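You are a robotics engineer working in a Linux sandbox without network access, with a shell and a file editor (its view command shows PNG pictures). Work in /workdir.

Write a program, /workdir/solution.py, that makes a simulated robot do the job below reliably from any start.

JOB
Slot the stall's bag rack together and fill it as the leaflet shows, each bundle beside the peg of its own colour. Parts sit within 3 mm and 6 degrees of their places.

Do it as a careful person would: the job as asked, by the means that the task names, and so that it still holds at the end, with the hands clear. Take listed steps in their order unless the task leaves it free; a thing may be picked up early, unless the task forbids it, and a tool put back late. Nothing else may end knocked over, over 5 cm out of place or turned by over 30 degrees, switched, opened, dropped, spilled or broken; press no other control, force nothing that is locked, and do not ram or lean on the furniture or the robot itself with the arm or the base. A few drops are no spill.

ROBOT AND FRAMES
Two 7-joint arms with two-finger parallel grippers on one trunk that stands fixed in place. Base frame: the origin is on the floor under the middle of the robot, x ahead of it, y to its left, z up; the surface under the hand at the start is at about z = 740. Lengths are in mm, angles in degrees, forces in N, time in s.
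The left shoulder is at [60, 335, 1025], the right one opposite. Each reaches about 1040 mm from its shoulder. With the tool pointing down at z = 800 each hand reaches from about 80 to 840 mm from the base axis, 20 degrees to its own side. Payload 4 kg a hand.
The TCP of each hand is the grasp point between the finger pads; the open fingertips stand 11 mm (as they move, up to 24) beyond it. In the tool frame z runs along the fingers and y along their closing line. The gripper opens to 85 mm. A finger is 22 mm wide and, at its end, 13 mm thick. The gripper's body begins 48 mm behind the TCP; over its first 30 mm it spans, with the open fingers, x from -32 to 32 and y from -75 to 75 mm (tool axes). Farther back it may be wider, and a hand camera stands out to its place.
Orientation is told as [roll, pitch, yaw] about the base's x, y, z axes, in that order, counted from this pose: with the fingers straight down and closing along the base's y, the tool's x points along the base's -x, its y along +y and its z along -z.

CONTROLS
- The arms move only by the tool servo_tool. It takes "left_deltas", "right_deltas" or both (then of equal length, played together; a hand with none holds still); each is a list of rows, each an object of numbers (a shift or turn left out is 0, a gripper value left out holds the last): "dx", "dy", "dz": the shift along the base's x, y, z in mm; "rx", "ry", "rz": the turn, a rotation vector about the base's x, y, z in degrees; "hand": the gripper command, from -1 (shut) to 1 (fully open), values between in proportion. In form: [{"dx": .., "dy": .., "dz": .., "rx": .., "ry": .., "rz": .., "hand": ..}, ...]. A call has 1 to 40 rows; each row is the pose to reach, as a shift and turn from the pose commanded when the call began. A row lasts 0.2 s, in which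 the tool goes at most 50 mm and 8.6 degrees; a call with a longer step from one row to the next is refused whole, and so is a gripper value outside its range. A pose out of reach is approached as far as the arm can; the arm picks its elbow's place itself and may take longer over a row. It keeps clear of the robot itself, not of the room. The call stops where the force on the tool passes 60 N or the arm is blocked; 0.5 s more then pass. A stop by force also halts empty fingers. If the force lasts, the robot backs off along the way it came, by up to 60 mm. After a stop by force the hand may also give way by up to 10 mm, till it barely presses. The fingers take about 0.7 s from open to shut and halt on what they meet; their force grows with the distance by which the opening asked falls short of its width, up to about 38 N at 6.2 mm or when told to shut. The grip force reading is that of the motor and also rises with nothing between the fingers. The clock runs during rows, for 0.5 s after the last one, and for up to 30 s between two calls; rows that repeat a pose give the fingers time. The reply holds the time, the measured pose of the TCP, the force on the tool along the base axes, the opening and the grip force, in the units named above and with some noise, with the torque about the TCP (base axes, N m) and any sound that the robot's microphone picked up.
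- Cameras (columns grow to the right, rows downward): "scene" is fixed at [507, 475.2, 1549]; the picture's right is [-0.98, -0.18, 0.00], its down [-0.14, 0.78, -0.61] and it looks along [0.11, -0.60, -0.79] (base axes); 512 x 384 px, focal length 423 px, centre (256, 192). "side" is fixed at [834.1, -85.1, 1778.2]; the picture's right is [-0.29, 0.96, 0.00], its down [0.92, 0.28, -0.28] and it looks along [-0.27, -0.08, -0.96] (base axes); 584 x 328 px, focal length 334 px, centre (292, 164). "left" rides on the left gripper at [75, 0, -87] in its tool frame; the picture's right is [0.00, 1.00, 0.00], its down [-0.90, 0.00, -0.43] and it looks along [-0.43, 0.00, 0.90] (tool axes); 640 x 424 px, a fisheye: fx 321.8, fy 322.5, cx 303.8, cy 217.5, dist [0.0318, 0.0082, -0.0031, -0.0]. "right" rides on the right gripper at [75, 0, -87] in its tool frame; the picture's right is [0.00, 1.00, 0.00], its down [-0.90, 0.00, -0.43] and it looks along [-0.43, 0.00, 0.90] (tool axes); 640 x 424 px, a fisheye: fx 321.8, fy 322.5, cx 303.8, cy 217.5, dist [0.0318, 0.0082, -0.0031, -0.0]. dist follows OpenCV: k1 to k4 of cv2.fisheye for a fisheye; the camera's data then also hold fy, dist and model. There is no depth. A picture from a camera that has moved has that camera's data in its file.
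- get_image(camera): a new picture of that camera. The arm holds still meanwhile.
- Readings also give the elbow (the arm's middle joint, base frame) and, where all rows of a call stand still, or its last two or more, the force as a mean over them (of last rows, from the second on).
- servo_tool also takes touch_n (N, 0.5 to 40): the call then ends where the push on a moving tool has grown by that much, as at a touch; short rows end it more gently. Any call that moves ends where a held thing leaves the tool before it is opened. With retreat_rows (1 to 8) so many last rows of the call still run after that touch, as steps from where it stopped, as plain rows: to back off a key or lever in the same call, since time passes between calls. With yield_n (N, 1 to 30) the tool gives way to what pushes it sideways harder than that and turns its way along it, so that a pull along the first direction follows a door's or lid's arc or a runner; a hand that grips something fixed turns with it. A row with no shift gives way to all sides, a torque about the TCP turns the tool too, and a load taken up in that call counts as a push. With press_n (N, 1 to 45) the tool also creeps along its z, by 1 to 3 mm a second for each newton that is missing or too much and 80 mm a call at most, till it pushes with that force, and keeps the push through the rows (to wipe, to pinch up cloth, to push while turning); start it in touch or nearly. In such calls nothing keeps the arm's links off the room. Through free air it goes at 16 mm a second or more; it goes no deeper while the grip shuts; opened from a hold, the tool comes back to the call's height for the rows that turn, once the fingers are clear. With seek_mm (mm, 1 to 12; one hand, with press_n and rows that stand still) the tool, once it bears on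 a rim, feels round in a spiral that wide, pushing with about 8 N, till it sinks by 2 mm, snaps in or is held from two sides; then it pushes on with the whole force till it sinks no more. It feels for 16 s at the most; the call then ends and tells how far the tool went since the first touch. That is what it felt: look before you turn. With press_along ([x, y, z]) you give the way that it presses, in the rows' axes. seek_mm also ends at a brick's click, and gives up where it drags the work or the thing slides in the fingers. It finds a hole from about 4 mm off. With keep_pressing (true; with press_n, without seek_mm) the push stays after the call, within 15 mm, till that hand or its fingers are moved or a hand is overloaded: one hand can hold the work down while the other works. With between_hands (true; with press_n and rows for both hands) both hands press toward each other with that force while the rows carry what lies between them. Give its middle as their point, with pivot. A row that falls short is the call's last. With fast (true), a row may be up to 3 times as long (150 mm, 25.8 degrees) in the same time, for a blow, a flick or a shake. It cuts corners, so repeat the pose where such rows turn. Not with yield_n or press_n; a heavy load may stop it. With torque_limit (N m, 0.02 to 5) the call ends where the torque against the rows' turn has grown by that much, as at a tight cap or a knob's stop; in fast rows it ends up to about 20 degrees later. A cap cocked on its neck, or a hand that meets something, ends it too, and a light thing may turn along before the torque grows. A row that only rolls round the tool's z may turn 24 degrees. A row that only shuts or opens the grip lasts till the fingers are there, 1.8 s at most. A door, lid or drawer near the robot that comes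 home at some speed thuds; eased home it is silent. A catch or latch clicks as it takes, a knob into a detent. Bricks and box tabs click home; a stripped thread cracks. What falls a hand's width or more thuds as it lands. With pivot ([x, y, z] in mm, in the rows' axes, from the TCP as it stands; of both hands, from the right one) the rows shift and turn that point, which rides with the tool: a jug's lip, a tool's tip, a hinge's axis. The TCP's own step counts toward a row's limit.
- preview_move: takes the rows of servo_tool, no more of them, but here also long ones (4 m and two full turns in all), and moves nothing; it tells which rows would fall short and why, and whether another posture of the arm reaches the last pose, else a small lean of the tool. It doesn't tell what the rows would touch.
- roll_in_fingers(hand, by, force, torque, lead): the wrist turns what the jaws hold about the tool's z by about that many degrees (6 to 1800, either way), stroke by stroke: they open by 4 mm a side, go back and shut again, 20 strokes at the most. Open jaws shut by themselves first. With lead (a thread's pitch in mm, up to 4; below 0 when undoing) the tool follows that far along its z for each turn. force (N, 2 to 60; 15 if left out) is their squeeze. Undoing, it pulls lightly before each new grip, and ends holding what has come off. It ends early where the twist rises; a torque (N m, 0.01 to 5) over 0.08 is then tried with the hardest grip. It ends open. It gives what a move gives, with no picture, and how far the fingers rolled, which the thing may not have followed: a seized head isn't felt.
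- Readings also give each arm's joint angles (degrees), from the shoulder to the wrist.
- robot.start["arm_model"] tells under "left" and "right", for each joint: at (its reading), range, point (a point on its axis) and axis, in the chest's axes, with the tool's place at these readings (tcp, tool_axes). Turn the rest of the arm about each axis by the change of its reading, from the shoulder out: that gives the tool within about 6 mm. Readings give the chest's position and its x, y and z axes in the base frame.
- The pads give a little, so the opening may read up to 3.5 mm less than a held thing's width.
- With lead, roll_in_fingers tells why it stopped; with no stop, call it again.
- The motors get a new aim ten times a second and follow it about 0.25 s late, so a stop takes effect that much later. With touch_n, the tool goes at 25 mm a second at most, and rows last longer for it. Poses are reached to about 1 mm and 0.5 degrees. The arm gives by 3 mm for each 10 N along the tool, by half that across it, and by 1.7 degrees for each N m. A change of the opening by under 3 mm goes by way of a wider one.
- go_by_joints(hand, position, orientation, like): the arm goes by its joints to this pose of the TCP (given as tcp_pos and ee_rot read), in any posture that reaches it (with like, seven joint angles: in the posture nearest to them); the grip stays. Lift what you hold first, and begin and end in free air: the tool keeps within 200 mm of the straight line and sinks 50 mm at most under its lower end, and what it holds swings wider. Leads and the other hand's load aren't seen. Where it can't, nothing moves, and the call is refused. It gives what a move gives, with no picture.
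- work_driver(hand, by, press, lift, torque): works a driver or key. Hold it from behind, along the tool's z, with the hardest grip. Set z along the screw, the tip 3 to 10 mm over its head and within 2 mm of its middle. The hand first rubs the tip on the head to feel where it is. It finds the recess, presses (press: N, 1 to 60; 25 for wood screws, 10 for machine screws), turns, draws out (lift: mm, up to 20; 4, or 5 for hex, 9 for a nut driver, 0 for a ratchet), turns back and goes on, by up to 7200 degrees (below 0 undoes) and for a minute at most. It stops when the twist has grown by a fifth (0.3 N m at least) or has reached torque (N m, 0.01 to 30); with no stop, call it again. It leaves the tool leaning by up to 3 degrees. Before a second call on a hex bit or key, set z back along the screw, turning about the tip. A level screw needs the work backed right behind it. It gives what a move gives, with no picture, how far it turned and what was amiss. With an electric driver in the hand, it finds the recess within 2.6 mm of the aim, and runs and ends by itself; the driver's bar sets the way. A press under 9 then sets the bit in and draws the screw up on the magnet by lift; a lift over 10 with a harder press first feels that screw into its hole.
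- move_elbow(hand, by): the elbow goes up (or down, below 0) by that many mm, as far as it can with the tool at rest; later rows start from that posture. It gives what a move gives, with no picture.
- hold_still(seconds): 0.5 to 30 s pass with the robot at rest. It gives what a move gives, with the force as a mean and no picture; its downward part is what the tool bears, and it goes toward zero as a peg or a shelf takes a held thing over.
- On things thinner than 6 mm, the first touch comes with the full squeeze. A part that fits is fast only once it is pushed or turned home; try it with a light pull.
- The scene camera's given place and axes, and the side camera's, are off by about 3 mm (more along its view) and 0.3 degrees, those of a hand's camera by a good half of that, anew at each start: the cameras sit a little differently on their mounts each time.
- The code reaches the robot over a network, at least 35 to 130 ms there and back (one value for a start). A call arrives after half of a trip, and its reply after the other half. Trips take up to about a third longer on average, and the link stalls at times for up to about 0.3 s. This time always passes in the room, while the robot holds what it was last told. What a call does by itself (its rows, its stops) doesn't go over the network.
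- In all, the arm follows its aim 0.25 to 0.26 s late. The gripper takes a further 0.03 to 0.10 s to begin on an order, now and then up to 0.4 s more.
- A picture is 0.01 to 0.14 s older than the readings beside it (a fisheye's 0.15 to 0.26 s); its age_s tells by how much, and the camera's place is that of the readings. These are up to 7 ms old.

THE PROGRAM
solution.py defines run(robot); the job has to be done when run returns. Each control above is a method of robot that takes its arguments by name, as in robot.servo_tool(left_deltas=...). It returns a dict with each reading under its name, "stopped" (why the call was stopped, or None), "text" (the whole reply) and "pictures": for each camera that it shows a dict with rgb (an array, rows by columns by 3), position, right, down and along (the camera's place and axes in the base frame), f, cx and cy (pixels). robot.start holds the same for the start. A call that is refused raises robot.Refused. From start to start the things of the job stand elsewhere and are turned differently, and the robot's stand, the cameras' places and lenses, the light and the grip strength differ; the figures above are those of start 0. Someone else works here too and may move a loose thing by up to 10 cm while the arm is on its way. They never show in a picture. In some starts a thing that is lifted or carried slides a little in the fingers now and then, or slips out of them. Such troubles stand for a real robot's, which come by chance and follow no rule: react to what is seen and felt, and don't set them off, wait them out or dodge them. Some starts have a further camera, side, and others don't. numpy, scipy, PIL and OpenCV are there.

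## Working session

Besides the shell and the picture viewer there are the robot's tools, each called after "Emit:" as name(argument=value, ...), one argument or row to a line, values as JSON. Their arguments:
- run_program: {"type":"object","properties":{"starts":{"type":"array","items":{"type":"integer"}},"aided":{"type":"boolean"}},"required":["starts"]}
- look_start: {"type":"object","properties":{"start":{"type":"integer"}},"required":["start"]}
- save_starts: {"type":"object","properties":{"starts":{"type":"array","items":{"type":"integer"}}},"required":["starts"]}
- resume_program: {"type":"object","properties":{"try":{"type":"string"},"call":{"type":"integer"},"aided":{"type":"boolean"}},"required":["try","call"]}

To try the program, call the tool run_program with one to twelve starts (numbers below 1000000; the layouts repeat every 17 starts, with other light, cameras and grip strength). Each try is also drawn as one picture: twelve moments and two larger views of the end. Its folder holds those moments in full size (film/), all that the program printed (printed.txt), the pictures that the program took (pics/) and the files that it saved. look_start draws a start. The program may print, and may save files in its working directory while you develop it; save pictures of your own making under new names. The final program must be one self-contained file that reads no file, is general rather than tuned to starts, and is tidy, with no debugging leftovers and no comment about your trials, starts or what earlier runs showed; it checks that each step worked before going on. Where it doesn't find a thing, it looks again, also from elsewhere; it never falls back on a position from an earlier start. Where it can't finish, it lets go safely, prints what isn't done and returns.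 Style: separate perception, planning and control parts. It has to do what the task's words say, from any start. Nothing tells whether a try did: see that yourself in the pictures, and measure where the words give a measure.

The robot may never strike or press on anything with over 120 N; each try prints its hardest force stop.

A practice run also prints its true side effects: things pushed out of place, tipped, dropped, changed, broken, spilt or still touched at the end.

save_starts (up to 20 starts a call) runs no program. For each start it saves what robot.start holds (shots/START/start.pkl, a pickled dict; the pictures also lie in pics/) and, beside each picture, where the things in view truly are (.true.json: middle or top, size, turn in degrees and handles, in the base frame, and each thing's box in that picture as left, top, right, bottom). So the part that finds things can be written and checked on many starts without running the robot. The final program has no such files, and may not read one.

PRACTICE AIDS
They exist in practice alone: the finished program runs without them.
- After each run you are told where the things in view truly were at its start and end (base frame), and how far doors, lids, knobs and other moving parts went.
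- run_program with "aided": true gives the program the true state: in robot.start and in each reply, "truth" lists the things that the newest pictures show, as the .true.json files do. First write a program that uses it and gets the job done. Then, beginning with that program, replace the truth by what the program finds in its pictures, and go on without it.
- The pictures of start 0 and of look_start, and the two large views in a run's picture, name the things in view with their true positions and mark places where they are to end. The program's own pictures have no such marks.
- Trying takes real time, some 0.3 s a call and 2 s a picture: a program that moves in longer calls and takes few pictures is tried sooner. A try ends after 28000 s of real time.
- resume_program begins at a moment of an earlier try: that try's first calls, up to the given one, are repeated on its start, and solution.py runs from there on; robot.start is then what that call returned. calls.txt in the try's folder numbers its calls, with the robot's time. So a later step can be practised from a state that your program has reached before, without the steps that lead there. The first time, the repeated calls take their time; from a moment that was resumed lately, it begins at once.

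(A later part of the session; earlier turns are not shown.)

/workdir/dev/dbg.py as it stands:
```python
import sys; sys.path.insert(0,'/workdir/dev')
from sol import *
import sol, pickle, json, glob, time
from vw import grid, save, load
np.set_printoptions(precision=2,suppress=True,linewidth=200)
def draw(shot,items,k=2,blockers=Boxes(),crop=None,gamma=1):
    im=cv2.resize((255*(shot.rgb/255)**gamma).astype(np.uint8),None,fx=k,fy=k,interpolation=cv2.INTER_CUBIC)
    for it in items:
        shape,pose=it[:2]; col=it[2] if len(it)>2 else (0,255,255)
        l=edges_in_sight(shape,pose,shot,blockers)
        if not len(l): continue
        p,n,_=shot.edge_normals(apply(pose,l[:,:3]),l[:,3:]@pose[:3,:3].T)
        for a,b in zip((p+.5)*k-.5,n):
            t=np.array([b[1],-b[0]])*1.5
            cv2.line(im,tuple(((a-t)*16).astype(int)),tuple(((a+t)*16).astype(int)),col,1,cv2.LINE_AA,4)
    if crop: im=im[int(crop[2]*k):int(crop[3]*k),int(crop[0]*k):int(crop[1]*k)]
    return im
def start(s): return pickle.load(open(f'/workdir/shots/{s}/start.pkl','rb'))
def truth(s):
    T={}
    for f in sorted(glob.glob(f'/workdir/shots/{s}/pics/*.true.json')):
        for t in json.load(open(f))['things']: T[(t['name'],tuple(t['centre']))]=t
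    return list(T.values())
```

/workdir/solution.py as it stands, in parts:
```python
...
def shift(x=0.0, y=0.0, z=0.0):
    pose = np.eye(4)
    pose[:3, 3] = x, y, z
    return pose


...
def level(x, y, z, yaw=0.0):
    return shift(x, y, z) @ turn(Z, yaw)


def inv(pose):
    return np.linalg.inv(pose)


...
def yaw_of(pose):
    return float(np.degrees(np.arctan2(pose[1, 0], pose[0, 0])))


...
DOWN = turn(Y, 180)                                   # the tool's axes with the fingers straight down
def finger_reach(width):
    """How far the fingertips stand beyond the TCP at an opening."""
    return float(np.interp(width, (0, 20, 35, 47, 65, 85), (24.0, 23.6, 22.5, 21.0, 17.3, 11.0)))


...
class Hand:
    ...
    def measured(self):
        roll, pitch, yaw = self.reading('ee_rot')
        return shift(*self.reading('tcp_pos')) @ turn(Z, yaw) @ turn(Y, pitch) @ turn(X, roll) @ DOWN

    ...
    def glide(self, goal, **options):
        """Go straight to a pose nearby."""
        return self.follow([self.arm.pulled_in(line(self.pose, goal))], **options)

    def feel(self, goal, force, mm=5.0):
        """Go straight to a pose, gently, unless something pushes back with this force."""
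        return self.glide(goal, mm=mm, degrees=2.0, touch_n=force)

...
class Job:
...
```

```bash
cd /workdir; cat src/70_job.py; cat dev/wrap.py dev/build.py dev/rp.py dev/d.sh
```

```text
# ======================================================================================================
# The job
# ======================================================================================================

class Job:
    HOVERS = (50.0, 16.0)             # how far above its first possible contact a held part is looked at
    MOST_SETBACKS = 5

    def __init__(self, robot):
        self.robot = robot
        self.hands = self.left, self.right = Hand(robot, 'left'), Hand(robot, 'right')
        self.left.other, self.right.other = self.right, self.left
        self.scene = Scene()
        self.observer = Observer(self.scene)
        self.planner = Planner(self.scene, [self.left.arm, self.right.arm])

    def hand_of(self, arm):
        return self.left if arm is self.left.arm else self.right

    # ---- getting about

    def way(self, hand, goal, opening=None):
        return route(hand.arm, hand.pose, hand.arm.pulled_in(goal[None])[0], hand.body(opening), self.scene.obstacles(),
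                     hand.other.boxes(), hand.spin)

    def travel(self, hand, goal, opening=None):
        """Take a hand to a pose by a clear way, sending the other hand aside if need be."""
        legs = self.way(hand, goal, opening)
        if legs is None and (aside := self.way(hand.other, hand.other.arm.parked())):
            hand.other.follow(aside)
            legs = self.way(hand, goal, opening)
        if legs is None:
            raise Setback(f'no clear way for the {hand.side} hand')
        arrived = hand.follow(legs, opening)
        self.check_grip(hand)
        if not arrived:
            raise Setback(f'the {hand.side} hand fell short')

    def check_grip(self, hand):
        if hand.part and not hand.holds(hand.part.shape):
            part, hand.part = hand.part, None
            part.held = False
            print('LOST', part, 'width', hand.width, 'at', place_of(hand.pose).round())  # DBG
            raise Lost(f'the {part} slipped out')

    # ---- looking

    def fixed_shots(self, pictures):
        arms = self.left.boxes() + self.right.boxes()
        return [Shot(picture, arms) for name, picture in pictures.items() if name not in ('left', 'right')]

    def tour(self, hand, stops):
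        """Pictures from above, at stops given as x, y and yaw."""
        shots = []
        for x, y, yaw in stops:
            goal = level(x, y, TABLE + 250 + 130 * bool(hand.part), yaw) @ DOWN
            while hand.arm.margin(goal) < 10 and goal[0, 3] > 400:
                goal = shift(-10) @ goal
            self.travel(hand, goal, None if hand.part else 85.0)
            shots.append(hand.look())
        return shots

    def first_look(self):
        """Locate the hands' cameras on their mounts, and the base and the leaflet on the table."""
        pictures = self.robot.start['pictures']
        for hand in self.hands:
            mount = camera_mount(pictures[hand.side], hand.pose)
            hand.mount = hand.mount if mount is None else mount
        shots = [hand.shot_of(pictures[hand.side]) for hand in self.hands] + self.fixed_shots(pictures)
        self.observer.find_rack(shots)
        if match := find_leaflet(shots, self.scene.frames['rack']):
            self.scene.frames['leaflet'] = match.pose
        return shots

    def survey(self, others=()):
        """Look over the whole table, and find anew all that is not yet seated."""
        scene = self.scene
        for hand in self.hands:
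            if hand.pose[2, 3] < TABLE + 220:
                hand.glide(shift(z=TABLE + 240 - hand.pose[2, 3]) @ hand.pose)
        x, y, _ = place_of(BASE.boxes.at(scene.frames['rack']).poses[0])
        shots = self.tour(self.left, [(x - 80, y + 250, 90), (x + 100, y + 250, 90), (x + 60, y + 230, 180), (x, y + 300, 270)])
        shots += self.tour(self.right, [(x, y - 60, 90), (x - 130, y - 350, 90), (x, y - 350, 90), (x + 130, y - 350, 90),
                                        (x + 120, y - 300, 180), (x + 100, y - 230, 270), (x - 80, y - 230, 270)])
        scene.forget_loose()
        self.observer.find_rack(shots, area_round(scene.frames['rack'], 260))
        self.observer.find_missing(shots, (x - 280, x + 300, y + 100, y + 460), (x - 280, x + 400, y - 560, y - 100))
        scene.table = table_map([*others, *shots], scene.boxes())
        print('missing', [str(part) for part in scene.parts if not part.place], list(scene.frames))  # DBG

    def watch(self, hand):
        """Bring the other hand to where it sees the part that this one holds; tells whether there is such a place."""
        watcher = hand.other
        posts = self.planner.watchposts(watcher.arm, watcher.pose, hand.part, hand.pose @ hand.grip, hand.pose, hand.boxes())
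        for post in posts[:6]:
            if distance(post, watcher.pose) < 0.01 and watcher.width > 80:
                return True
            if legs := self.way(watcher, post, 85.0):
                return watcher.follow(legs, 85.0)
        return False

    def look_at(self, hand, target, watched):
        """Pictures of a place from the working hand and the watching one, tied to the place's fixture."""
        shots = [hand.look()] + ([hand.other.look()] if watched else [])
        if target.frame not in ('rack', 'bar'):
            return shots
        held = hand.part.shape.boxes.at(hand.pose @ hand.grip).grown(1.0) if hand.part else Boxes()
        tied = self.observer.register(target.frame, shots, held)
        if not tied:
            raise Lost(f'the {target.frame} is not where it was')
        return tied

    # ---- one move

    def pick(self, hand, move):
        """Look at the part from above, grip it and lift it clear."""
        scene, part = self.scene, move.part
        planned, gripped = scene.pose(part.place), scene.frames[part.place.frame] @ move.pick.local
        tool = gripped @ move.grasp
        height = max(45.0, TABLE + BUNDLE.size[2] + 40 - tool[2, 3])
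        self.travel(hand, shift(z=height) @ tool, move.pick.opening)
        for above in (35.0, 0.0) if height > 75 else (0.0,):
            if not self.observer.confirm(part, [hand.look()]):
                raise Lost(f'the {part} is not where it was')
            goal = scene.pose(part.place) @ inv(planned) @ tool
            if distance(goal, tool) > 6 or length(untwist(inv(tool) @ goal)[3:]) > 12:
                raise Setback(f'the {part} has moved')
            hand.glide(shift(z=hand.pose[2, 3] - goal[2, 3] - 3) @ goal)
            if not hand.feel(shift(z=above) @ goal, 5.0) and distance(hand.pose, shift(z=above) @ goal) > 3:
                hand.rise(40.0)
                raise Lost(f'the fingers met something on their way to the {part}')
        hand.shut()
        if not hand.holds(part.shape):
            print('   width', hand.width)  # DBG
            hand.open(move.pick.opening)
            hand.rise(50.0)
            raise Lost(f'the fingers missed the {part}')
        grip, depth = inv(move.grasp), part.place.depth
        hand.part, hand.grip = part, grip @ twist(sliding_freedoms(grip) * untwist(move.grasp @ inv(hand.pose) @ goal @ grip))
        part.place, part.seat, part.held = None, None, True
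        lifted = hand.rise(depth + 10, 20.0)
        self.check_grip(hand)
        if not lifted:
            raise Setback(f'the {part} is stuck')

    def sight(self, hand, target, option, watched):
        """Measure the held part and its place; returns the tool's pose with the part in it, and whether it was seen."""
        shots = self.look_at(hand, target, watched)
        grip = self.observer.in_hand(hand.part, hand.pose, hand.grip, shots)
        hand.grip = hand.grip if grip is None else grip
        return self.scene.frames[target.frame] @ option.local @ inv(hand.grip), grip is not None

    def align(self, hand, target, option, height, watched):
        """Bring the held part to a height over its place, by sight; returns the tool's pose with the part in it."""
        goal = self.scene.frames[target.frame] @ option.local @ inv(hand.grip)
        for _ in range(3):
            hand.feel(shift(z=height) @ goal, 8.0)
            self.check_grip(hand)
            before, (goal, _) = goal, self.sight(hand, target, option, watched)
            change = untwist(inv(before) @ goal)
            print('   change', change.round(1))  # DBG
            if length(change[:3]) < 4 and length(change[3:]) < 1.5:
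                break
        return goal

    def lower(self, hand, goal, target, option):
        """Lower the held part to a tool pose, feeling for the way in where it bears early; tells whether it got there."""
        def short():
            return hand.pose[2, 3] - goal[2, 3]

        hand.feel(shift(z=max(target.depth, option.drop) + 6) @ goal, 6.0)
        if option.drop:
            return hand.feel(shift(z=option.drop) @ goal, 5.0, 3.0)
        hand.feel(shift(z=-12) @ goal, 5.0, 3.0)
        for _ in range(2):
            self.check_grip(hand)
            before = short()
            print('   short', round(short(), 1), (place_of(hand.pose) - place_of(goal)).round(1))  # DBG
            if before < 2.5 or not target.depth or (hand.part.shape is PEG and not target.snug):
                break
            hand.seek(3.0)
            print('   sought', round(short(), 1), (place_of(hand.pose) - place_of(goal)).round(1))  # DBG
            if short() > before - 2:
                break
        return short() < 3.5

    def put(self, hand, target, option):
        """Set the held part into a place, let go of it and check where it rests."""
        scene, part = self.scene, hand.part
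        high, low = max(target.depth, option.drop) + np.array(self.HOVERS)
        self.travel(hand, shift(z=high) @ scene.frames[target.frame] @ option.local @ inv(hand.grip))
        watched = self.watch(hand)
        for attempt in range(4):
            if attempt != 1:
                self.align(hand, target, option, high, watched)
            goal = self.align(hand, target, option, low, watched)
            if self.lower(hand, goal, target, option):
                goal, seen = self.sight(hand, target, option, watched)
                error = untwist(inv(shift(z=option.drop) @ goal @ hand.grip) @ hand.pose @ hand.grip)
                print('   home', seen, error.round(1))  # DBG
                if not target.depth or (length(error[:3]) < 5 and length(error[3:]) < 5):
                    break
            hand.rise(low - (hand.pose[2, 3] - goal[2, 3]), 25.0)
            self.check_grip(hand)
        else:
            raise Setback(f'the {part} does not go in')
        if part.shape in (SIDE, WALL, POST, SIGN) or target.snug:
            hand.feel(shift(z=-15) @ hand.pose, 9.0, 2.5)
        hand.open(option.opening)
        hand.part, part.held, part.place = None, False, Place(target.frame, option.local, target.depth)
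        hand.rise(45.0)
        if not self.observer.check_place(part, part.place, self.look_at(hand, target, watched)):
            raise Lost(f'the {part} is not where it was put')

    def put_away(self, hand, regrip):
        """Find a place for a part that is still held after a setback: its seat, or first one to grip it anew."""
        part = hand.part
        choices = self.planner.stops_for(part)[::-1]
        if part in self.scene.due():
            choices.insert(len(choices) if regrip else 0, self.scene.open_seats(part))
        for places in choices:
            if found := self.planner.put_with(part, hand.arm, inv(hand.grip), places):
                print('MOVE away', part, found[0].frame)  # DBG
                return self.put(hand, *found)
        raise Lost(f'there is no place for the {part}')

    # ---- the steps

    def carry_on(self, regrip):
        """Work through the leaflet's steps from the present state."""
        for hand in self.hands:
            if hand.part:
                self.put_away(hand, regrip)
        for _ in range(4 * len(self.scene.parts)):
            if not self.scene.due():
                return
            move = self.planner.next_move()
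            if move is None:
                raise Lost(f'no way was found to bring the {self.scene.due()[0]} into the rack')
            hand = self.hand_of(move.arm)
            print('MOVE', move.part, hand.side, move.target.frame, place_of(move.target.local).round(), round(move.cost), 'drop', move.put.drop, 't', self.left.readings['t'])  # DBG
            self.planner.tried(move)
            self.pick(hand, move)
            self.put(hand, move.target, move.put)

    def do(self):
        self.survey(self.first_look())
        setback = None
        for _ in range(self.MOST_SETBACKS):
            try:
                if isinstance(setback, Lost):
                    self.survey()
                    if lost := [str(p) for p in self.scene.parts if not p.place and not p.held]:  # DBG
                        print('STOP missing', lost); break  # DBG
                self.carry_on(regrip=not isinstance(setback, Lost))
                break
            except Setback as error:
                if 'no way was' in str(error) and str(error) == str(setback): break  # DBG
                setback = error
                print('Setback:', setback)
        for hand in self.hands:
            if not hand.part:
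                self.travel(hand, hand.arm.parked(), 85.0)
        print('Not done:', [str(part) for part in self.scene.parts if not part.seat])


def run(robot):
    try:
        Job(robot).do()
    except Setback as setback:
        print('Not done:', setback)


import pickle, traceback, time
np.set_printoptions(precision=2, suppress=True, linewidth=200)
_run = run
EVENTS = []
def _pack(v, scene):
    if isinstance(v, Shot): return ('shot', v._i, v.pose, v.robot_boxes.poses, v.robot_boxes.halves)
    if isinstance(v, Part): return ('part', scene.parts.index(v))
    if isinstance(v, Boxes): return ('boxes', v.poses, v.halves)
    if isinstance(v, Place): return ('place', dict(v.__dict__))
    if isinstance(v, Match): return ('match', dict(v.__dict__))
    if isinstance(v, Shape): return ('shape', v.name)
    if isinstance(v, list): return ('list', [_pack(x, scene) for x in v])
    return ('raw', copy.deepcopy(v))
def _snap(scene):
    return dict(frames=dict(scene.frames), slots=list(scene.slots), parts=[(_pack(p.place, scene), _pack(p.seat, scene), p.held) for p in scene.parts])
def _spy(index):
    init = Shot.__init__
    def shot_init(self, picture, *a, **k):
        init(self, picture, *a, **k); self._i = picture.get('_i')
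    Shot.__init__ = shot_init
    depth = [0]
    for name, f in list(vars(Observer).items()):
        if callable(f) and not name.startswith('_'):
            def g(self, *a, _f=f, _n=name, **k):
                e = None
                if depth[0] == 0:
                    e = dict(i=index(), name=_n, args=[_pack(x, self.scene) for x in a], kw={n: _pack(x, self.scene) for n, x in k.items()}, scene=_snap(self.scene))
                    EVENTS.append(e)
                depth[0] += 1
                try: r = _f(self, *a, **k)
                finally: depth[0] -= 1
                if e: e['after'] = _snap(self.scene)
                return r
            setattr(Observer, name, g)
class Recorder:
    def __init__(s, robot):
        s._r = robot; s.start = robot.start; s.Refused = robot.Refused; s.log = []; s.log.append(('start', {}, s._slim(robot.start)))
    def _slim(s, rep):
        for k, p in (rep.get('pictures') or {}).items(): p['_i'] = (len(s.log), k)
        rep = dict(rep)
        if rep.get('pictures'):
            rep['pictures'] = {k: dict(p, rgb=cv2.imencode('.png', np.asarray(p['rgb'], np.uint8), [cv2.IMWRITE_PNG_COMPRESSION, 1])[1]) for k, p in rep['pictures'].items()}
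        return rep
    def __getattr__(s, name):
        def call(**kw):
            rep = getattr(s._r, name)(**kw)
            s.log.append((name, kw, s._slim(rep)))
            return rep
        return call
def run(robot):
    import builtins
    rec = Recorder(robot); out = open('dbg.txt', 'w')
    _spy(lambda: len(rec.log) - 1)
    def pr(*a, **k):
        builtins.print('[%d]' % (len(rec.log) - 1), *a, file=out, flush=True)
        if not str(a[0]).startswith(('  ', 'MOVE', 'missing')): builtins.print(*a)
    globals()['print'] = pr
    t0 = time.time()
    try:
        _run(rec)
    except Exception:
        pr('CRASH', traceback.format_exc()[-900:])
    finally:
        pr('real', round(time.time() - t0), 'cpu', round(time.process_time()), 'calls', len(rec.log))
        pickle.dump(rec.log, open('log.pkl', 'wb'))
        pickle.dump(EVENTS, open('events.pkl', 'wb'))
import glob,sys
src=''.join(open(f).read() for f in sorted(glob.glob('/workdir/src/*.py')))
extra=''.join(open(f).read() for f in sys.argv[1:])
open('/workdir/solution.py','w').write(src.rstrip('\n')+'\n'+extra)
open('/workdir/dev/sol.py','w').write(src)
from dbg import *
def loadlog(run):
    f=sorted(glob.glob(f'/workdir/runs/{run}*/log.pkl'))[-1] if not run.startswith('/') else run
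    log=pickle.load(open(f,'rb'))
    for _,_,rep in log:
        for p in (rep.get('pictures') or {}).values(): p['rgb']=cv2.imdecode(p['rgb'],1)
    return log
class End(Exception): pass
class Replay:
    class Refused(Exception): pass
    def __init__(s,log,stop=None,strict=True): s.log=log; s.start=log[0][2]; s.i=0; s.stop=stop or len(log)-1; s.strict=strict
    def __getattr__(s,name):
        def call(**kw):
            if s.i>=s.stop: raise End
            s.i+=1; n,k,rep=s.log[s.i]
            if n!=name or set(k)!=set(kw) or (name=='get_image' and k!=kw): raise End(f'diverged at {s.i}: {n} {list(k)} vs {name} {list(kw)}')
            return rep
        return call
def replay(run,stop=None,quiet=True):
    """job state just before call stop+1"""
    import builtins
    r=Replay(loadlog(run),stop); job=Job(r)
    sol.print=(lambda *a,**k:None) if quiet else (lambda *a,**k:builtins.print('[%d]'%r.i,*a))
    try: job.do()
    except End as e:
        if e.args: print(e)
    except Setback as e: print('Setback',e)
    sol.print=builtins.print
    return job,r
def calls(run,stop=None):
    """replay and collect every match_part call: (index, part, pose, shots, slack, blockers, span, match, kind, truth)"""
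    import builtins,inspect
    r=Replay(loadlog(run),stop); job=Job(r); out=[]; orig=Observer.match_part
    def mp(self,part,pose,shots,slack,blockers,span=0.0):
        m=orig(self,part,pose,shots,slack,blockers,span)
        tr=[t for k in (r.i-1,r.i) for t in (r.log[k][2].get('truth') or [])] if r.log[r.i-1][0]=='get_image' else r.log[r.i][2].get('truth')
        out.append(dict(i=r.i,part=copy.copy(part),pose=pose,shots=shots,slack=slack,blockers=blockers,span=span,match=m,kind=inspect.stack()[1].function,truth=tr,look=self.scene.lookalikes(part) if part.shape is PEG else None,hands={h.side:h.pose for h in (job.left,job.right)},rack=self.scene.frames['rack']))
        return m
    Observer.match_part=mp; sol.print=lambda *a,**k:None
    try: job.do()
    except (End,Setback) as e: print('end',r.i,e)
    Observer.match_part=orig; sol.print=builtins.print
    for c in out:
        c['shape']=c['part'].shape.name; c['colour']=c['part'].colour; del c['part']
    return out
SHAPES={s.name:s for s in (SIDE,WALL,SIGN,POST,BUNDLE,PEG)}
def show(c,poses=None,half=110,k=2,gamma=.8):
    ims=[]; shp=SHAPES[c['shape']]
    poses=poses or [c['match'].pose if c['match'] else c['pose']]
    for sh in c['shots']:
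        u,v=sh.project(place_of(poses[0]))[0]; H,W=sh.rgb.shape[:2]; u=np.clip(u,half,W-half); v=np.clip(v,half,H-half)
        im=draw(sh,[(shp,p,col) for p,col in zip(poses,((0,255,255),(255,0,255)))],k=k,blockers=c['blockers'],crop=(u-half,u+half,v-half,v+half),gamma=gamma)
        im=cv2.resize(im,(int(2*half*k),)*2); cv2.putText(im,f"{c['i']} {c['kind']}",(5,18),0,.6,(255,255,0),2); ims.append(im)
    return ims
NAMES={'side':'slotted side','wall':'cross wall','sign':'stall sign','post':'sign post','peg':'marker peg','bundle':'bag bundle'}
def dataset(*runs):
    for run in runs:
        for c in pickle.load(open(f'/tmp/set_{run}.pkl','rb')):
            c['run']=run; c['get']=lambda c=c:[Shot(s['pic'],s['boxes'],s['pose']) for s in c['shots']]
            ts=[t for t in c['truth'] or [] if NAMES[c['shape']] in t['name'] and (c['shape'] not in('peg','bundle') or c['colour'] in t['name'])]
            c['t']=min(ts,key=lambda t:length(t['centre']-place_of(c['pose'])),default=None)
            yield c
def terr(c,pose):
    t=c['t']
    if t is None or pose is None: return None
    ctr=apply(pose,[0,0,-7]) if c['shape']=='peg' else place_of(pose)
    return np.r_[(ctr-t['centre'])@pose[:3,:3],angle(pose[:3,2],Z)-t['tilt']]
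def fmt(v): return '-' if v is None else '['+' '.join('%.1f'%x for x in v)+']'
def pose_of(rep,s):
    roll,pitch,yaw=rep[f'{s}_ee_rot']; return shift(*rep[f'{s}_tcp_pos'])@turn(Z,yaw)@turn(Y,pitch)@turn(X,roll)@DOWN
def rawlog(run): return pickle.load(open(sorted(glob.glob(f'/workdir/runs/{run}*/log.pkl'))[-1],'rb'))
def pic(log,i):
    p=dict(list(log[i][2]['pictures'].values())[0]); p['rgb']=cv2.imdecode(p['rgb'],1); return p
def tr(log,i,name=''): return [t for t in log[i][2].get('truth') or [] if name in t['name']]
class Ev:
    def __init__(s,log,e,run): s.log,s.e,s.i,s.name,s.run=log,e,e['i'],e['name'],run
    def unpack(s,v,scene):
        k=v[0]
        if k=='shot':
            p=dict(s.log[v[1][0]][2]['pictures'][v[1][1]]); p['rgb']=cv2.imdecode(p['rgb'],1)
            sh=Shot(p,Boxes(v[3],v[4]),v[2]); sh._i=v[1]; return sh
        if k=='part': return scene.parts[v[1]]
        if k=='boxes': return Boxes(v[1],v[2])
        if k=='place': return Place(**v[1])
        if k=='match': return Match(**v[1])
        if k=='shape': return SHAPES[v[1]]
        if k=='list': return [s.unpack(x,scene) for x in v[1]]
        return v[1]
    def scene(s,which='scene'):
        sc=Scene(); d=s.e[which]; sc.frames=dict(d['frames']); sc.slots=list(d['slots'])
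        for p,(a,b,h) in zip(sc.parts,d['parts']): p.place=s.unpack(a,sc); p.seat=p.place if b[0]=='place' else None; p.held=h
        return sc
    def load(s):
        sc=s.scene(); return sc,Observer(sc),[s.unpack(a,sc) for a in s.e['args']]
    def part(s):
        return next((Scene().parts[a[1]] for a in s.e['args'] if a[0]=='part'),None)
    def truth(s,part,near):
        ts=[t for k in (s.i-1,s.i) for t in tr(s.log,k,NAMES[part.shape.name]) if part.shape not in (PEG,BUNDLE) or part.colour in t['name']]
        t=min(ts,key=lambda t:length(t['centre']-near),default=None)
        return t if t and length(t['centre']-near)<40 else None
def events(runs,*names):
    for run in runs.split():
        log=rawlog(run)
        for e in pickle.load(open(sorted(glob.glob(f'/workdir/runs/{run}*'))[-1]+'/events.pkl','rb')):
            if not names or e['name'] in names: yield Ev(log,e,run)
R10='010_start5 010_start0 010_start13 010_start2 010_start3 010_start12'
#!/bin/bash
# d.sh run from to  : compact debug lines
sed -e 's/array(//g; s/\])/]/g; s/  */ /g; s/\[ /[/g; s/ \]/]/g; s/\. /.0 /g; s/ ,/,/g; s/-0\.0/0/g; s/\b0\.0/0/g; s/the commanded pose.*//' /workdir/runs/$1*/dbg.txt | awk -F'[][]' -v a=${2:-0} -v b=${3:-99999} '$2>=a && $2<=b' | cut -c1-${W:-170}
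```

Emit:
resume_program(
  try="010_start5",
  call=52,
  aided=true,
)

```text
start 5: the program ran to its end; ended at 520 s after 155 calls; force stops 0; side effects: cr side0 is still touched; picture: runs/013_start5/film.png
truly, at the start (base frame, mm): rack base middle [425.0, 19.0, 751.0], turned -90.0 degrees; cross wall middle [310.0, 275.0, 778.0], turned -90.0 degrees; cross wall middle [350.0, 275.0, 778.0], turned -90.0 degrees; cross wall middle [390.0, 275.0, 778.0], turned -90.0 degrees; cross wall middle [430.0, 275.0, 778.0], turned -90.0 degrees; cross wall middle [470.0, 275.0, 778.0], turned -90.0 degrees; slotted side middle [510.0, 275.0, 780.0], turned -90.0 degrees; slotted side middle [550.0, 275.0, 780.0], turned -90.0 degrees; stall sign middle [592.0, 275.0, 781.0], turned -90.0 degrees; sign post middle [521.0, -170.0, 816.0], turned -90.0 degrees; sign post middle [573.0, -170.0, 816.0], turned -90.0 degrees; orange bag bundle middle [477.0, -344.0, 791.0], turned -72.0 degrees; orange marker peg middle [380.0, -139.0, 757.0], turned 114.0 degrees; purple bag bundle middle [300.0, -316.0, 791.0], turned -79.0 degrees; purple marker peg middle [469.0, -170.0, 763.0], turned -90.0 degrees; green bag bundle middle [644.0, -294.0, 791.0], turned -40.0 degrees
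truly, at the end (base frame, mm): rack base middle [422.0, 19.0, 751.0], turned -91.0 degrees; cross wall middle [310.0, 275.0, 778.0], turned -90.0 degrees; cross wall middle [350.0, 275.0, 778.0], turned -90.0 degrees; cross wall middle [390.0, 275.0, 778.0], turned -90.0 degrees; cross wall middle [430.0, 275.0, 778.0], turned -90.0 degrees; cross wall middle [470.0, 275.0, 778.0], turned -90.0 degrees; slotted side middle [206.0, -27.0, 877.0], turned 92.0 degrees; slotted side middle [550.0, 275.0, 780.0], turned -90.0 degrees; stall sign middle [592.0, 275.0, 781.0], turned -90.0 degrees; sign post middle [521.0, -170.0, 816.0], turned -90.0 degrees; sign post middle [573.0, -170.0, 816.0], turned -90.0 degrees; orange bag bundle middle [477.0, -344.0, 791.0], turned -72.0 degrees; orange marker peg middle [380.0, -139.0, 757.0], turned 114.0 degrees; purple bag bundle middle [300.0, -316.0, 791.0], turned -79.0 degrees; purple marker peg middle [469.0, -170.0, 763.0], turned -90.0 degrees; green bag bundle middle [644.0, -294.0, 791.0], turned -40.0 degrees
{'name': 'slotted side', 'centre': [408.0, -54.0, 782.0], 'size': [228.0, 6.0, 68.0], 'yaw': 179.0, 'tilt': 0, 'foot_top_z': [748.0, 816.0]} 180
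6 [(15, np.float64(-18.5)), (20, np.float64(-19.7)), (25, np.float64(-4.3)), (30, np.float64(-6.2)), (35, np.float64(-24.1)), (40, np.float64(-11.2)), (45, np.float64(-12.0)), (50, np.float64(-12.9)), (56, np.float64(-12.8)), (64, np.float64(-12.7))]
30 [(15, np.float64(-20.6)), (20, np.float64(-20.7)), (25, np.float64(-22.1)), (30, np.float64(-22.3)), (35, np.float64(-22.5)), (40, np.float64(-21.5)), (45, np.float64(-23.8)), (50, np.float64(-24.3)), (56, np.float64(-23.4)), (64, np.float64(-23.7))]
70 [(15, np.float64(-25.2)), (20, np.float64(-25.4)), (25, np.float64(-25.1)), (30, np.float64(-24.8)), (35, np.float64(-25.7)), (40, np.float64(-25.5)), (45, np.float64(-27.3)), (50, np.float64(-25.7)), (56, np.float64(-27.4)), (64, np.float64(-25.4))]
x 30 [(-20, np.float64(-25.6)), (-15, np.float64(-24.8)), (-10, np.float64(-25.4)), (-5, np.float64(-25.1)), (5, np.float64(-26.4)), (10, np.float64(-25.1)), (15, np.float64(-26.5)), (20, np.float64(-25.3))]
```

View /workdir/runs/013_start5/film.png

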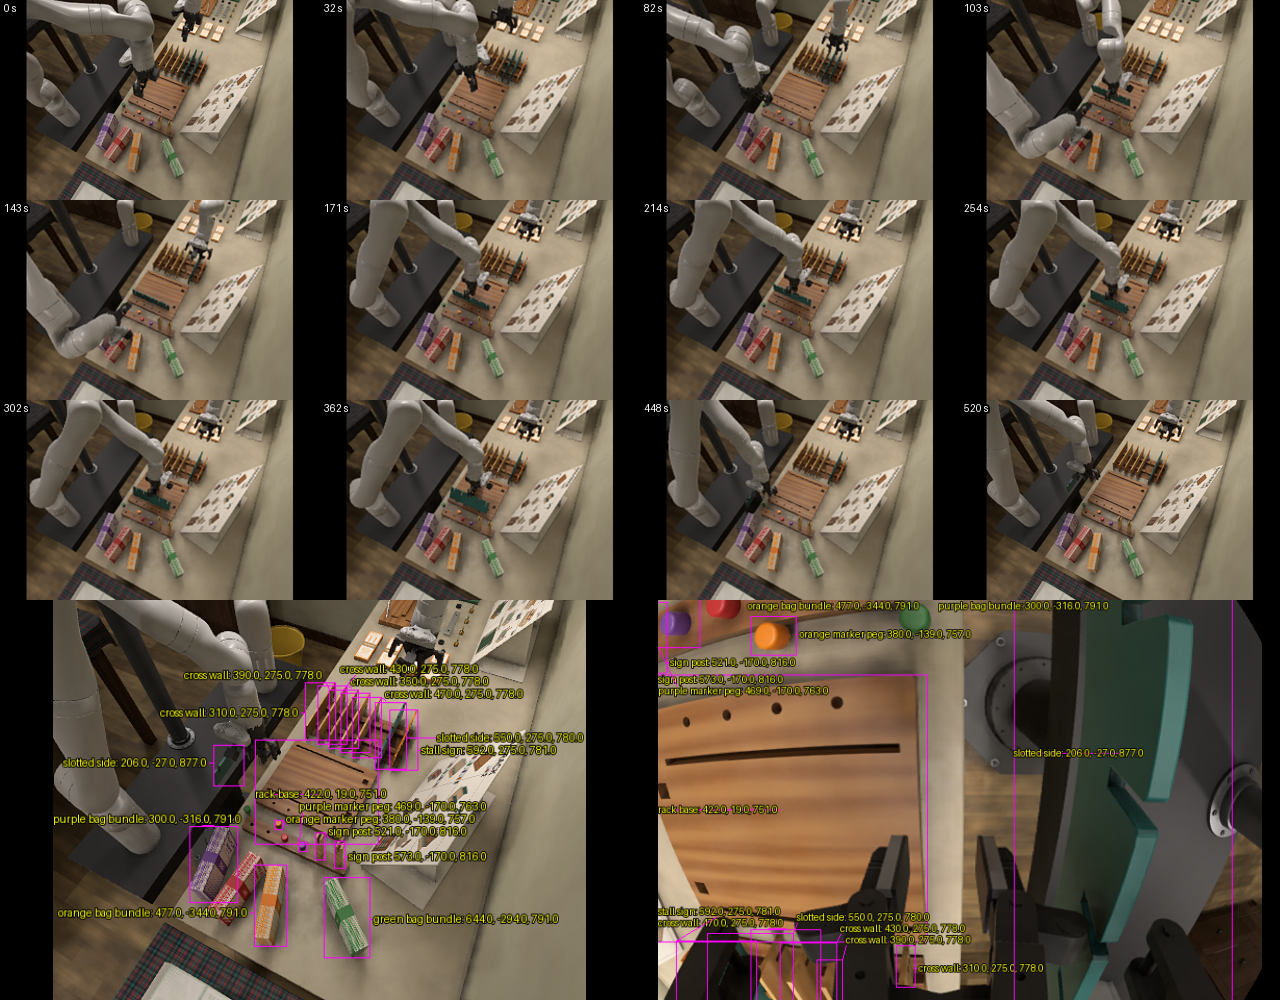

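```bash
cd /workdir; ls runs/013_start5 runs/013_start5/film; sed -n 50,110p runs/013_start5/calls.txt | cut -c1-220
```

```text
runs/013_start5:
calls.txt
film
film.png
printed.txt
solution.py

runs/013_start5/film:
00_0s.png
01_32s.png
02_82s.png
03_103s.png
04_143s.png
05_171s.png
06_214s.png
07_254s.png
08_302s.png
09_362s.png
10_448s.png
11_520s.png
50 138.5 s get_image
51 138.7 s get_image
52 143.2 s servo_tool
53 145.2 s servo_tool
54 146.5 s servo_tool
55 149.1 s servo_tool
56 152.4 s servo_tool
57 155.9 s servo_tool
58 157.2 s servo_tool
59 158.4 s servo_tool
60 161.8 s servo_tool
61 165.3 s servo_tool
62 166.6 s servo_tool
63 167.8 s servo_tool
64 170.9 s servo_tool
65 173.3 s servo_tool
66 174.6 s servo_tool
67 175.8 s servo_tool
68 178.9 s servo_tool
69 181.2 s servo_tool
70 182.6 s servo_tool
71 183.8 s servo_tool
72 187.1 s servo_tool
73 191.0 s servo_tool
74 192.6 s servo_tool
75 193.7 s servo_tool
76 197.1 s servo_tool
77 199.9 s servo_tool
78 201.2 s servo_tool
79 202.4 s servo_tool
80 205.6 s servo_tool
81 208.4 s servo_tool
82 209.7 s servo_tool
83 210.9 s servo_tool
84 214.3 s servo_tool
85 217.1 s servo_tool
86 218.5 s servo_tool
87 219.6 s servo_tool
88 223.0 s servo_tool
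89 225.9 s servo_tool
90 227.3 s servo_tool
91 228.4 s servo_tool
92 231.6 s servo_tool
93 234.5 s servo_tool
94 235.8 s servo_tool
95 237.0 s servo_tool
96 240.4 s servo_tool
97 243.9 s servo_tool
98 245.5 s servo_tool
99 246.7 s servo_tool
100 250.0 s servo_tool
101 253.7 s servo_tool
102 255.2 s servo_tool
103 256.4 s servo_tool
104 259.8 s servo_tool
105 263.4 s servo_tool
106 265.0 s servo_tool
107 266.1 s servo_tool
108 269.5 s servo_tool
109 273.2 s servo_tool
110 274.8 s servo_tool
```

```bash
cd /workdir; python3 dev/build.py; cat >> solution.py <<'EOF'

def run(robot):
    job=Job(robot); h=job.right
    t=min([t for t in robot.start['truth'] if 'side' in t['name']],key=lambda t:t['centre'][1]); S=level(*t['centre'][:2],816,t['yaw']%180 if t['yaw']%180<90 else t['yaw']%180-180)
    job.left.glide(shift(0,120,60)@job.left.pose)
    yaw=yaw_of(inv(S)@h.pose@DOWN); yaw=round(yaw/180)*180; print(t,yaw)
    def probe(pose,w):
        pose=shift(z=finger_reach(w)-24)@pose
        h.glide(shift(z=40)@pose,opening=w); h.feel(shift(z=6)@pose,2.0,5.0) and h.feel(shift(z=-13)@pose,2.0,2.5)
        z=h.measured()[2,3]-pose[2,3]; h.glide(shift(z=40)@pose); return round(float(z),1)
    h.glide(shift(z=40)@h.pose)
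    globals()['print']=lambda *a,**k:None
    import builtins
    for w,sg in ((6,1),(30,1),(30,-1),(70,1)):
        builtins.print(w,sg,[(d,probe(S@level(0,sg*(w/2+d+3),0,yaw)@DOWN,w)) for d in (18,21,24,28,32,35,38,42)])
    sg=1 if yaw==0 else -1
    for w in (30,):
        h.glide(S@level(0,0,90,yaw+sg*90)@DOWN)
        builtins.print('x',w,[(d,probe(S@level(-114-w/2-19,d+3*np.sign(d),0,yaw+sg*90)@DOWN,w)) for d in (-20,-16,-12,-8,-4,4,8,12,16,20)])
EOF
```

```text
(no output)
```

Emit:
resume_program(
  try="010_start5",
  call=52,
  aided=true,
)

```text
start 5: the program ran to its end; ended at 480 s after 171 calls; force stops 0; side effects: none; picture: runs/014_start5/film.png
truly, at the start (base frame, mm): rack base middle [425.0, 19.0, 751.0], turned -90.0 degrees; cross wall middle [310.0, 275.0, 778.0], turned -90.0 degrees; cross wall middle [350.0, 275.0, 778.0], turned -90.0 degrees; cross wall middle [390.0, 275.0, 778.0], turned -90.0 degrees; cross wall middle [430.0, 275.0, 778.0], turned -90.0 degrees; cross wall middle [470.0, 275.0, 778.0], turned -90.0 degrees; slotted side middle [510.0, 275.0, 780.0], turned -90.0 degrees; slotted side middle [550.0, 275.0, 780.0], turned -90.0 degrees; stall sign middle [592.0, 275.0, 781.0], turned -90.0 degrees; sign post middle [521.0, -170.0, 816.0], turned -90.0 degrees; sign post middle [573.0, -170.0, 816.0], turned -90.0 degrees; orange bag bundle middle [477.0, -344.0, 791.0], turned -72.0 degrees; orange marker peg middle [380.0, -139.0, 757.0], turned 114.0 degrees; purple bag bundle middle [300.0, -316.0, 791.0], turned -79.0 degrees; purple marker peg middle [469.0, -170.0, 763.0], turned -90.0 degrees; green bag bundle middle [644.0, -294.0, 791.0], turned -40.0 degrees
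truly, at the end (base frame, mm): rack base middle [422.0, 19.0, 751.0], turned -91.0 degrees; cross wall middle [310.0, 275.0, 778.0], turned -90.0 degrees; cross wall middle [350.0, 275.0, 778.0], turned -90.0 degrees; cross wall middle [390.0, 275.0, 778.0], turned -90.0 degrees; cross wall middle [430.0, 275.0, 778.0], turned -90.0 degrees; cross wall middle [470.0, 275.0, 778.0], turned -90.0 degrees; slotted side middle [407.0, -87.0, 765.0], turned 179.0 degrees; slotted side middle [550.0, 275.0, 780.0], turned -90.0 degrees; stall sign middle [592.0, 275.0, 781.0], turned -90.0 degrees; sign post middle [521.0, -170.0, 816.0], turned -90.0 degrees; sign post middle [573.0, -170.0, 816.0], turned -90.0 degrees; orange bag bundle middle [477.0, -344.0, 791.0], turned -72.0 degrees; orange marker peg middle [380.0, -139.0, 757.0], turned 114.0 degrees; purple bag bundle middle [300.0, -316.0, 791.0], turned -79.0 degrees; purple marker peg middle [469.0, -170.0, 763.0], turned -90.0 degrees; green bag bundle middle [644.0, -294.0, 791.0], turned -40.0 degrees
{'name': 'slotted side', 'centre': [408.0, -54.0, 782.0], 'size': [228.0, 6.0, 68.0], 'yaw': 179.0, 'tilt': 0, 'foot_top_z': [748.0, 816.0]} 180
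6 1 [(18, -12.8), (21, -7.1), (24, -4.1), (28, -6.6), (32, -6.4), (35, -14.2), (38, -13.4), (42, -13.4)]
30 1 [(18, -12.7), (21, -13.0), (24, -11.5), (28, -12.0), (32, -13.6), (35, -13.8), (38, -12.4), (42, -13.1)]
30 -1 [(18, -12.4), (21, -11.9), (24, -13.9), (28, -13.3), (32, -13.6), (35, -14.4), (38, -12.5), (42, -13.0)]
70 1 [(18, -12.4), (21, -12.8), (24, -13.4), (28, -13.9), (32, -13.3), (35, -13.1), (38, -13.4), (42, -13.0)]
x 30 [(-20, -13.4), (-16, -11.4), (-12, -13.1), (-8, -12.9), (-4, -12.1), (4, -13.0), (8, -12.4), (12, -13.2), (16, -12.7), (20, -12.6)]
```

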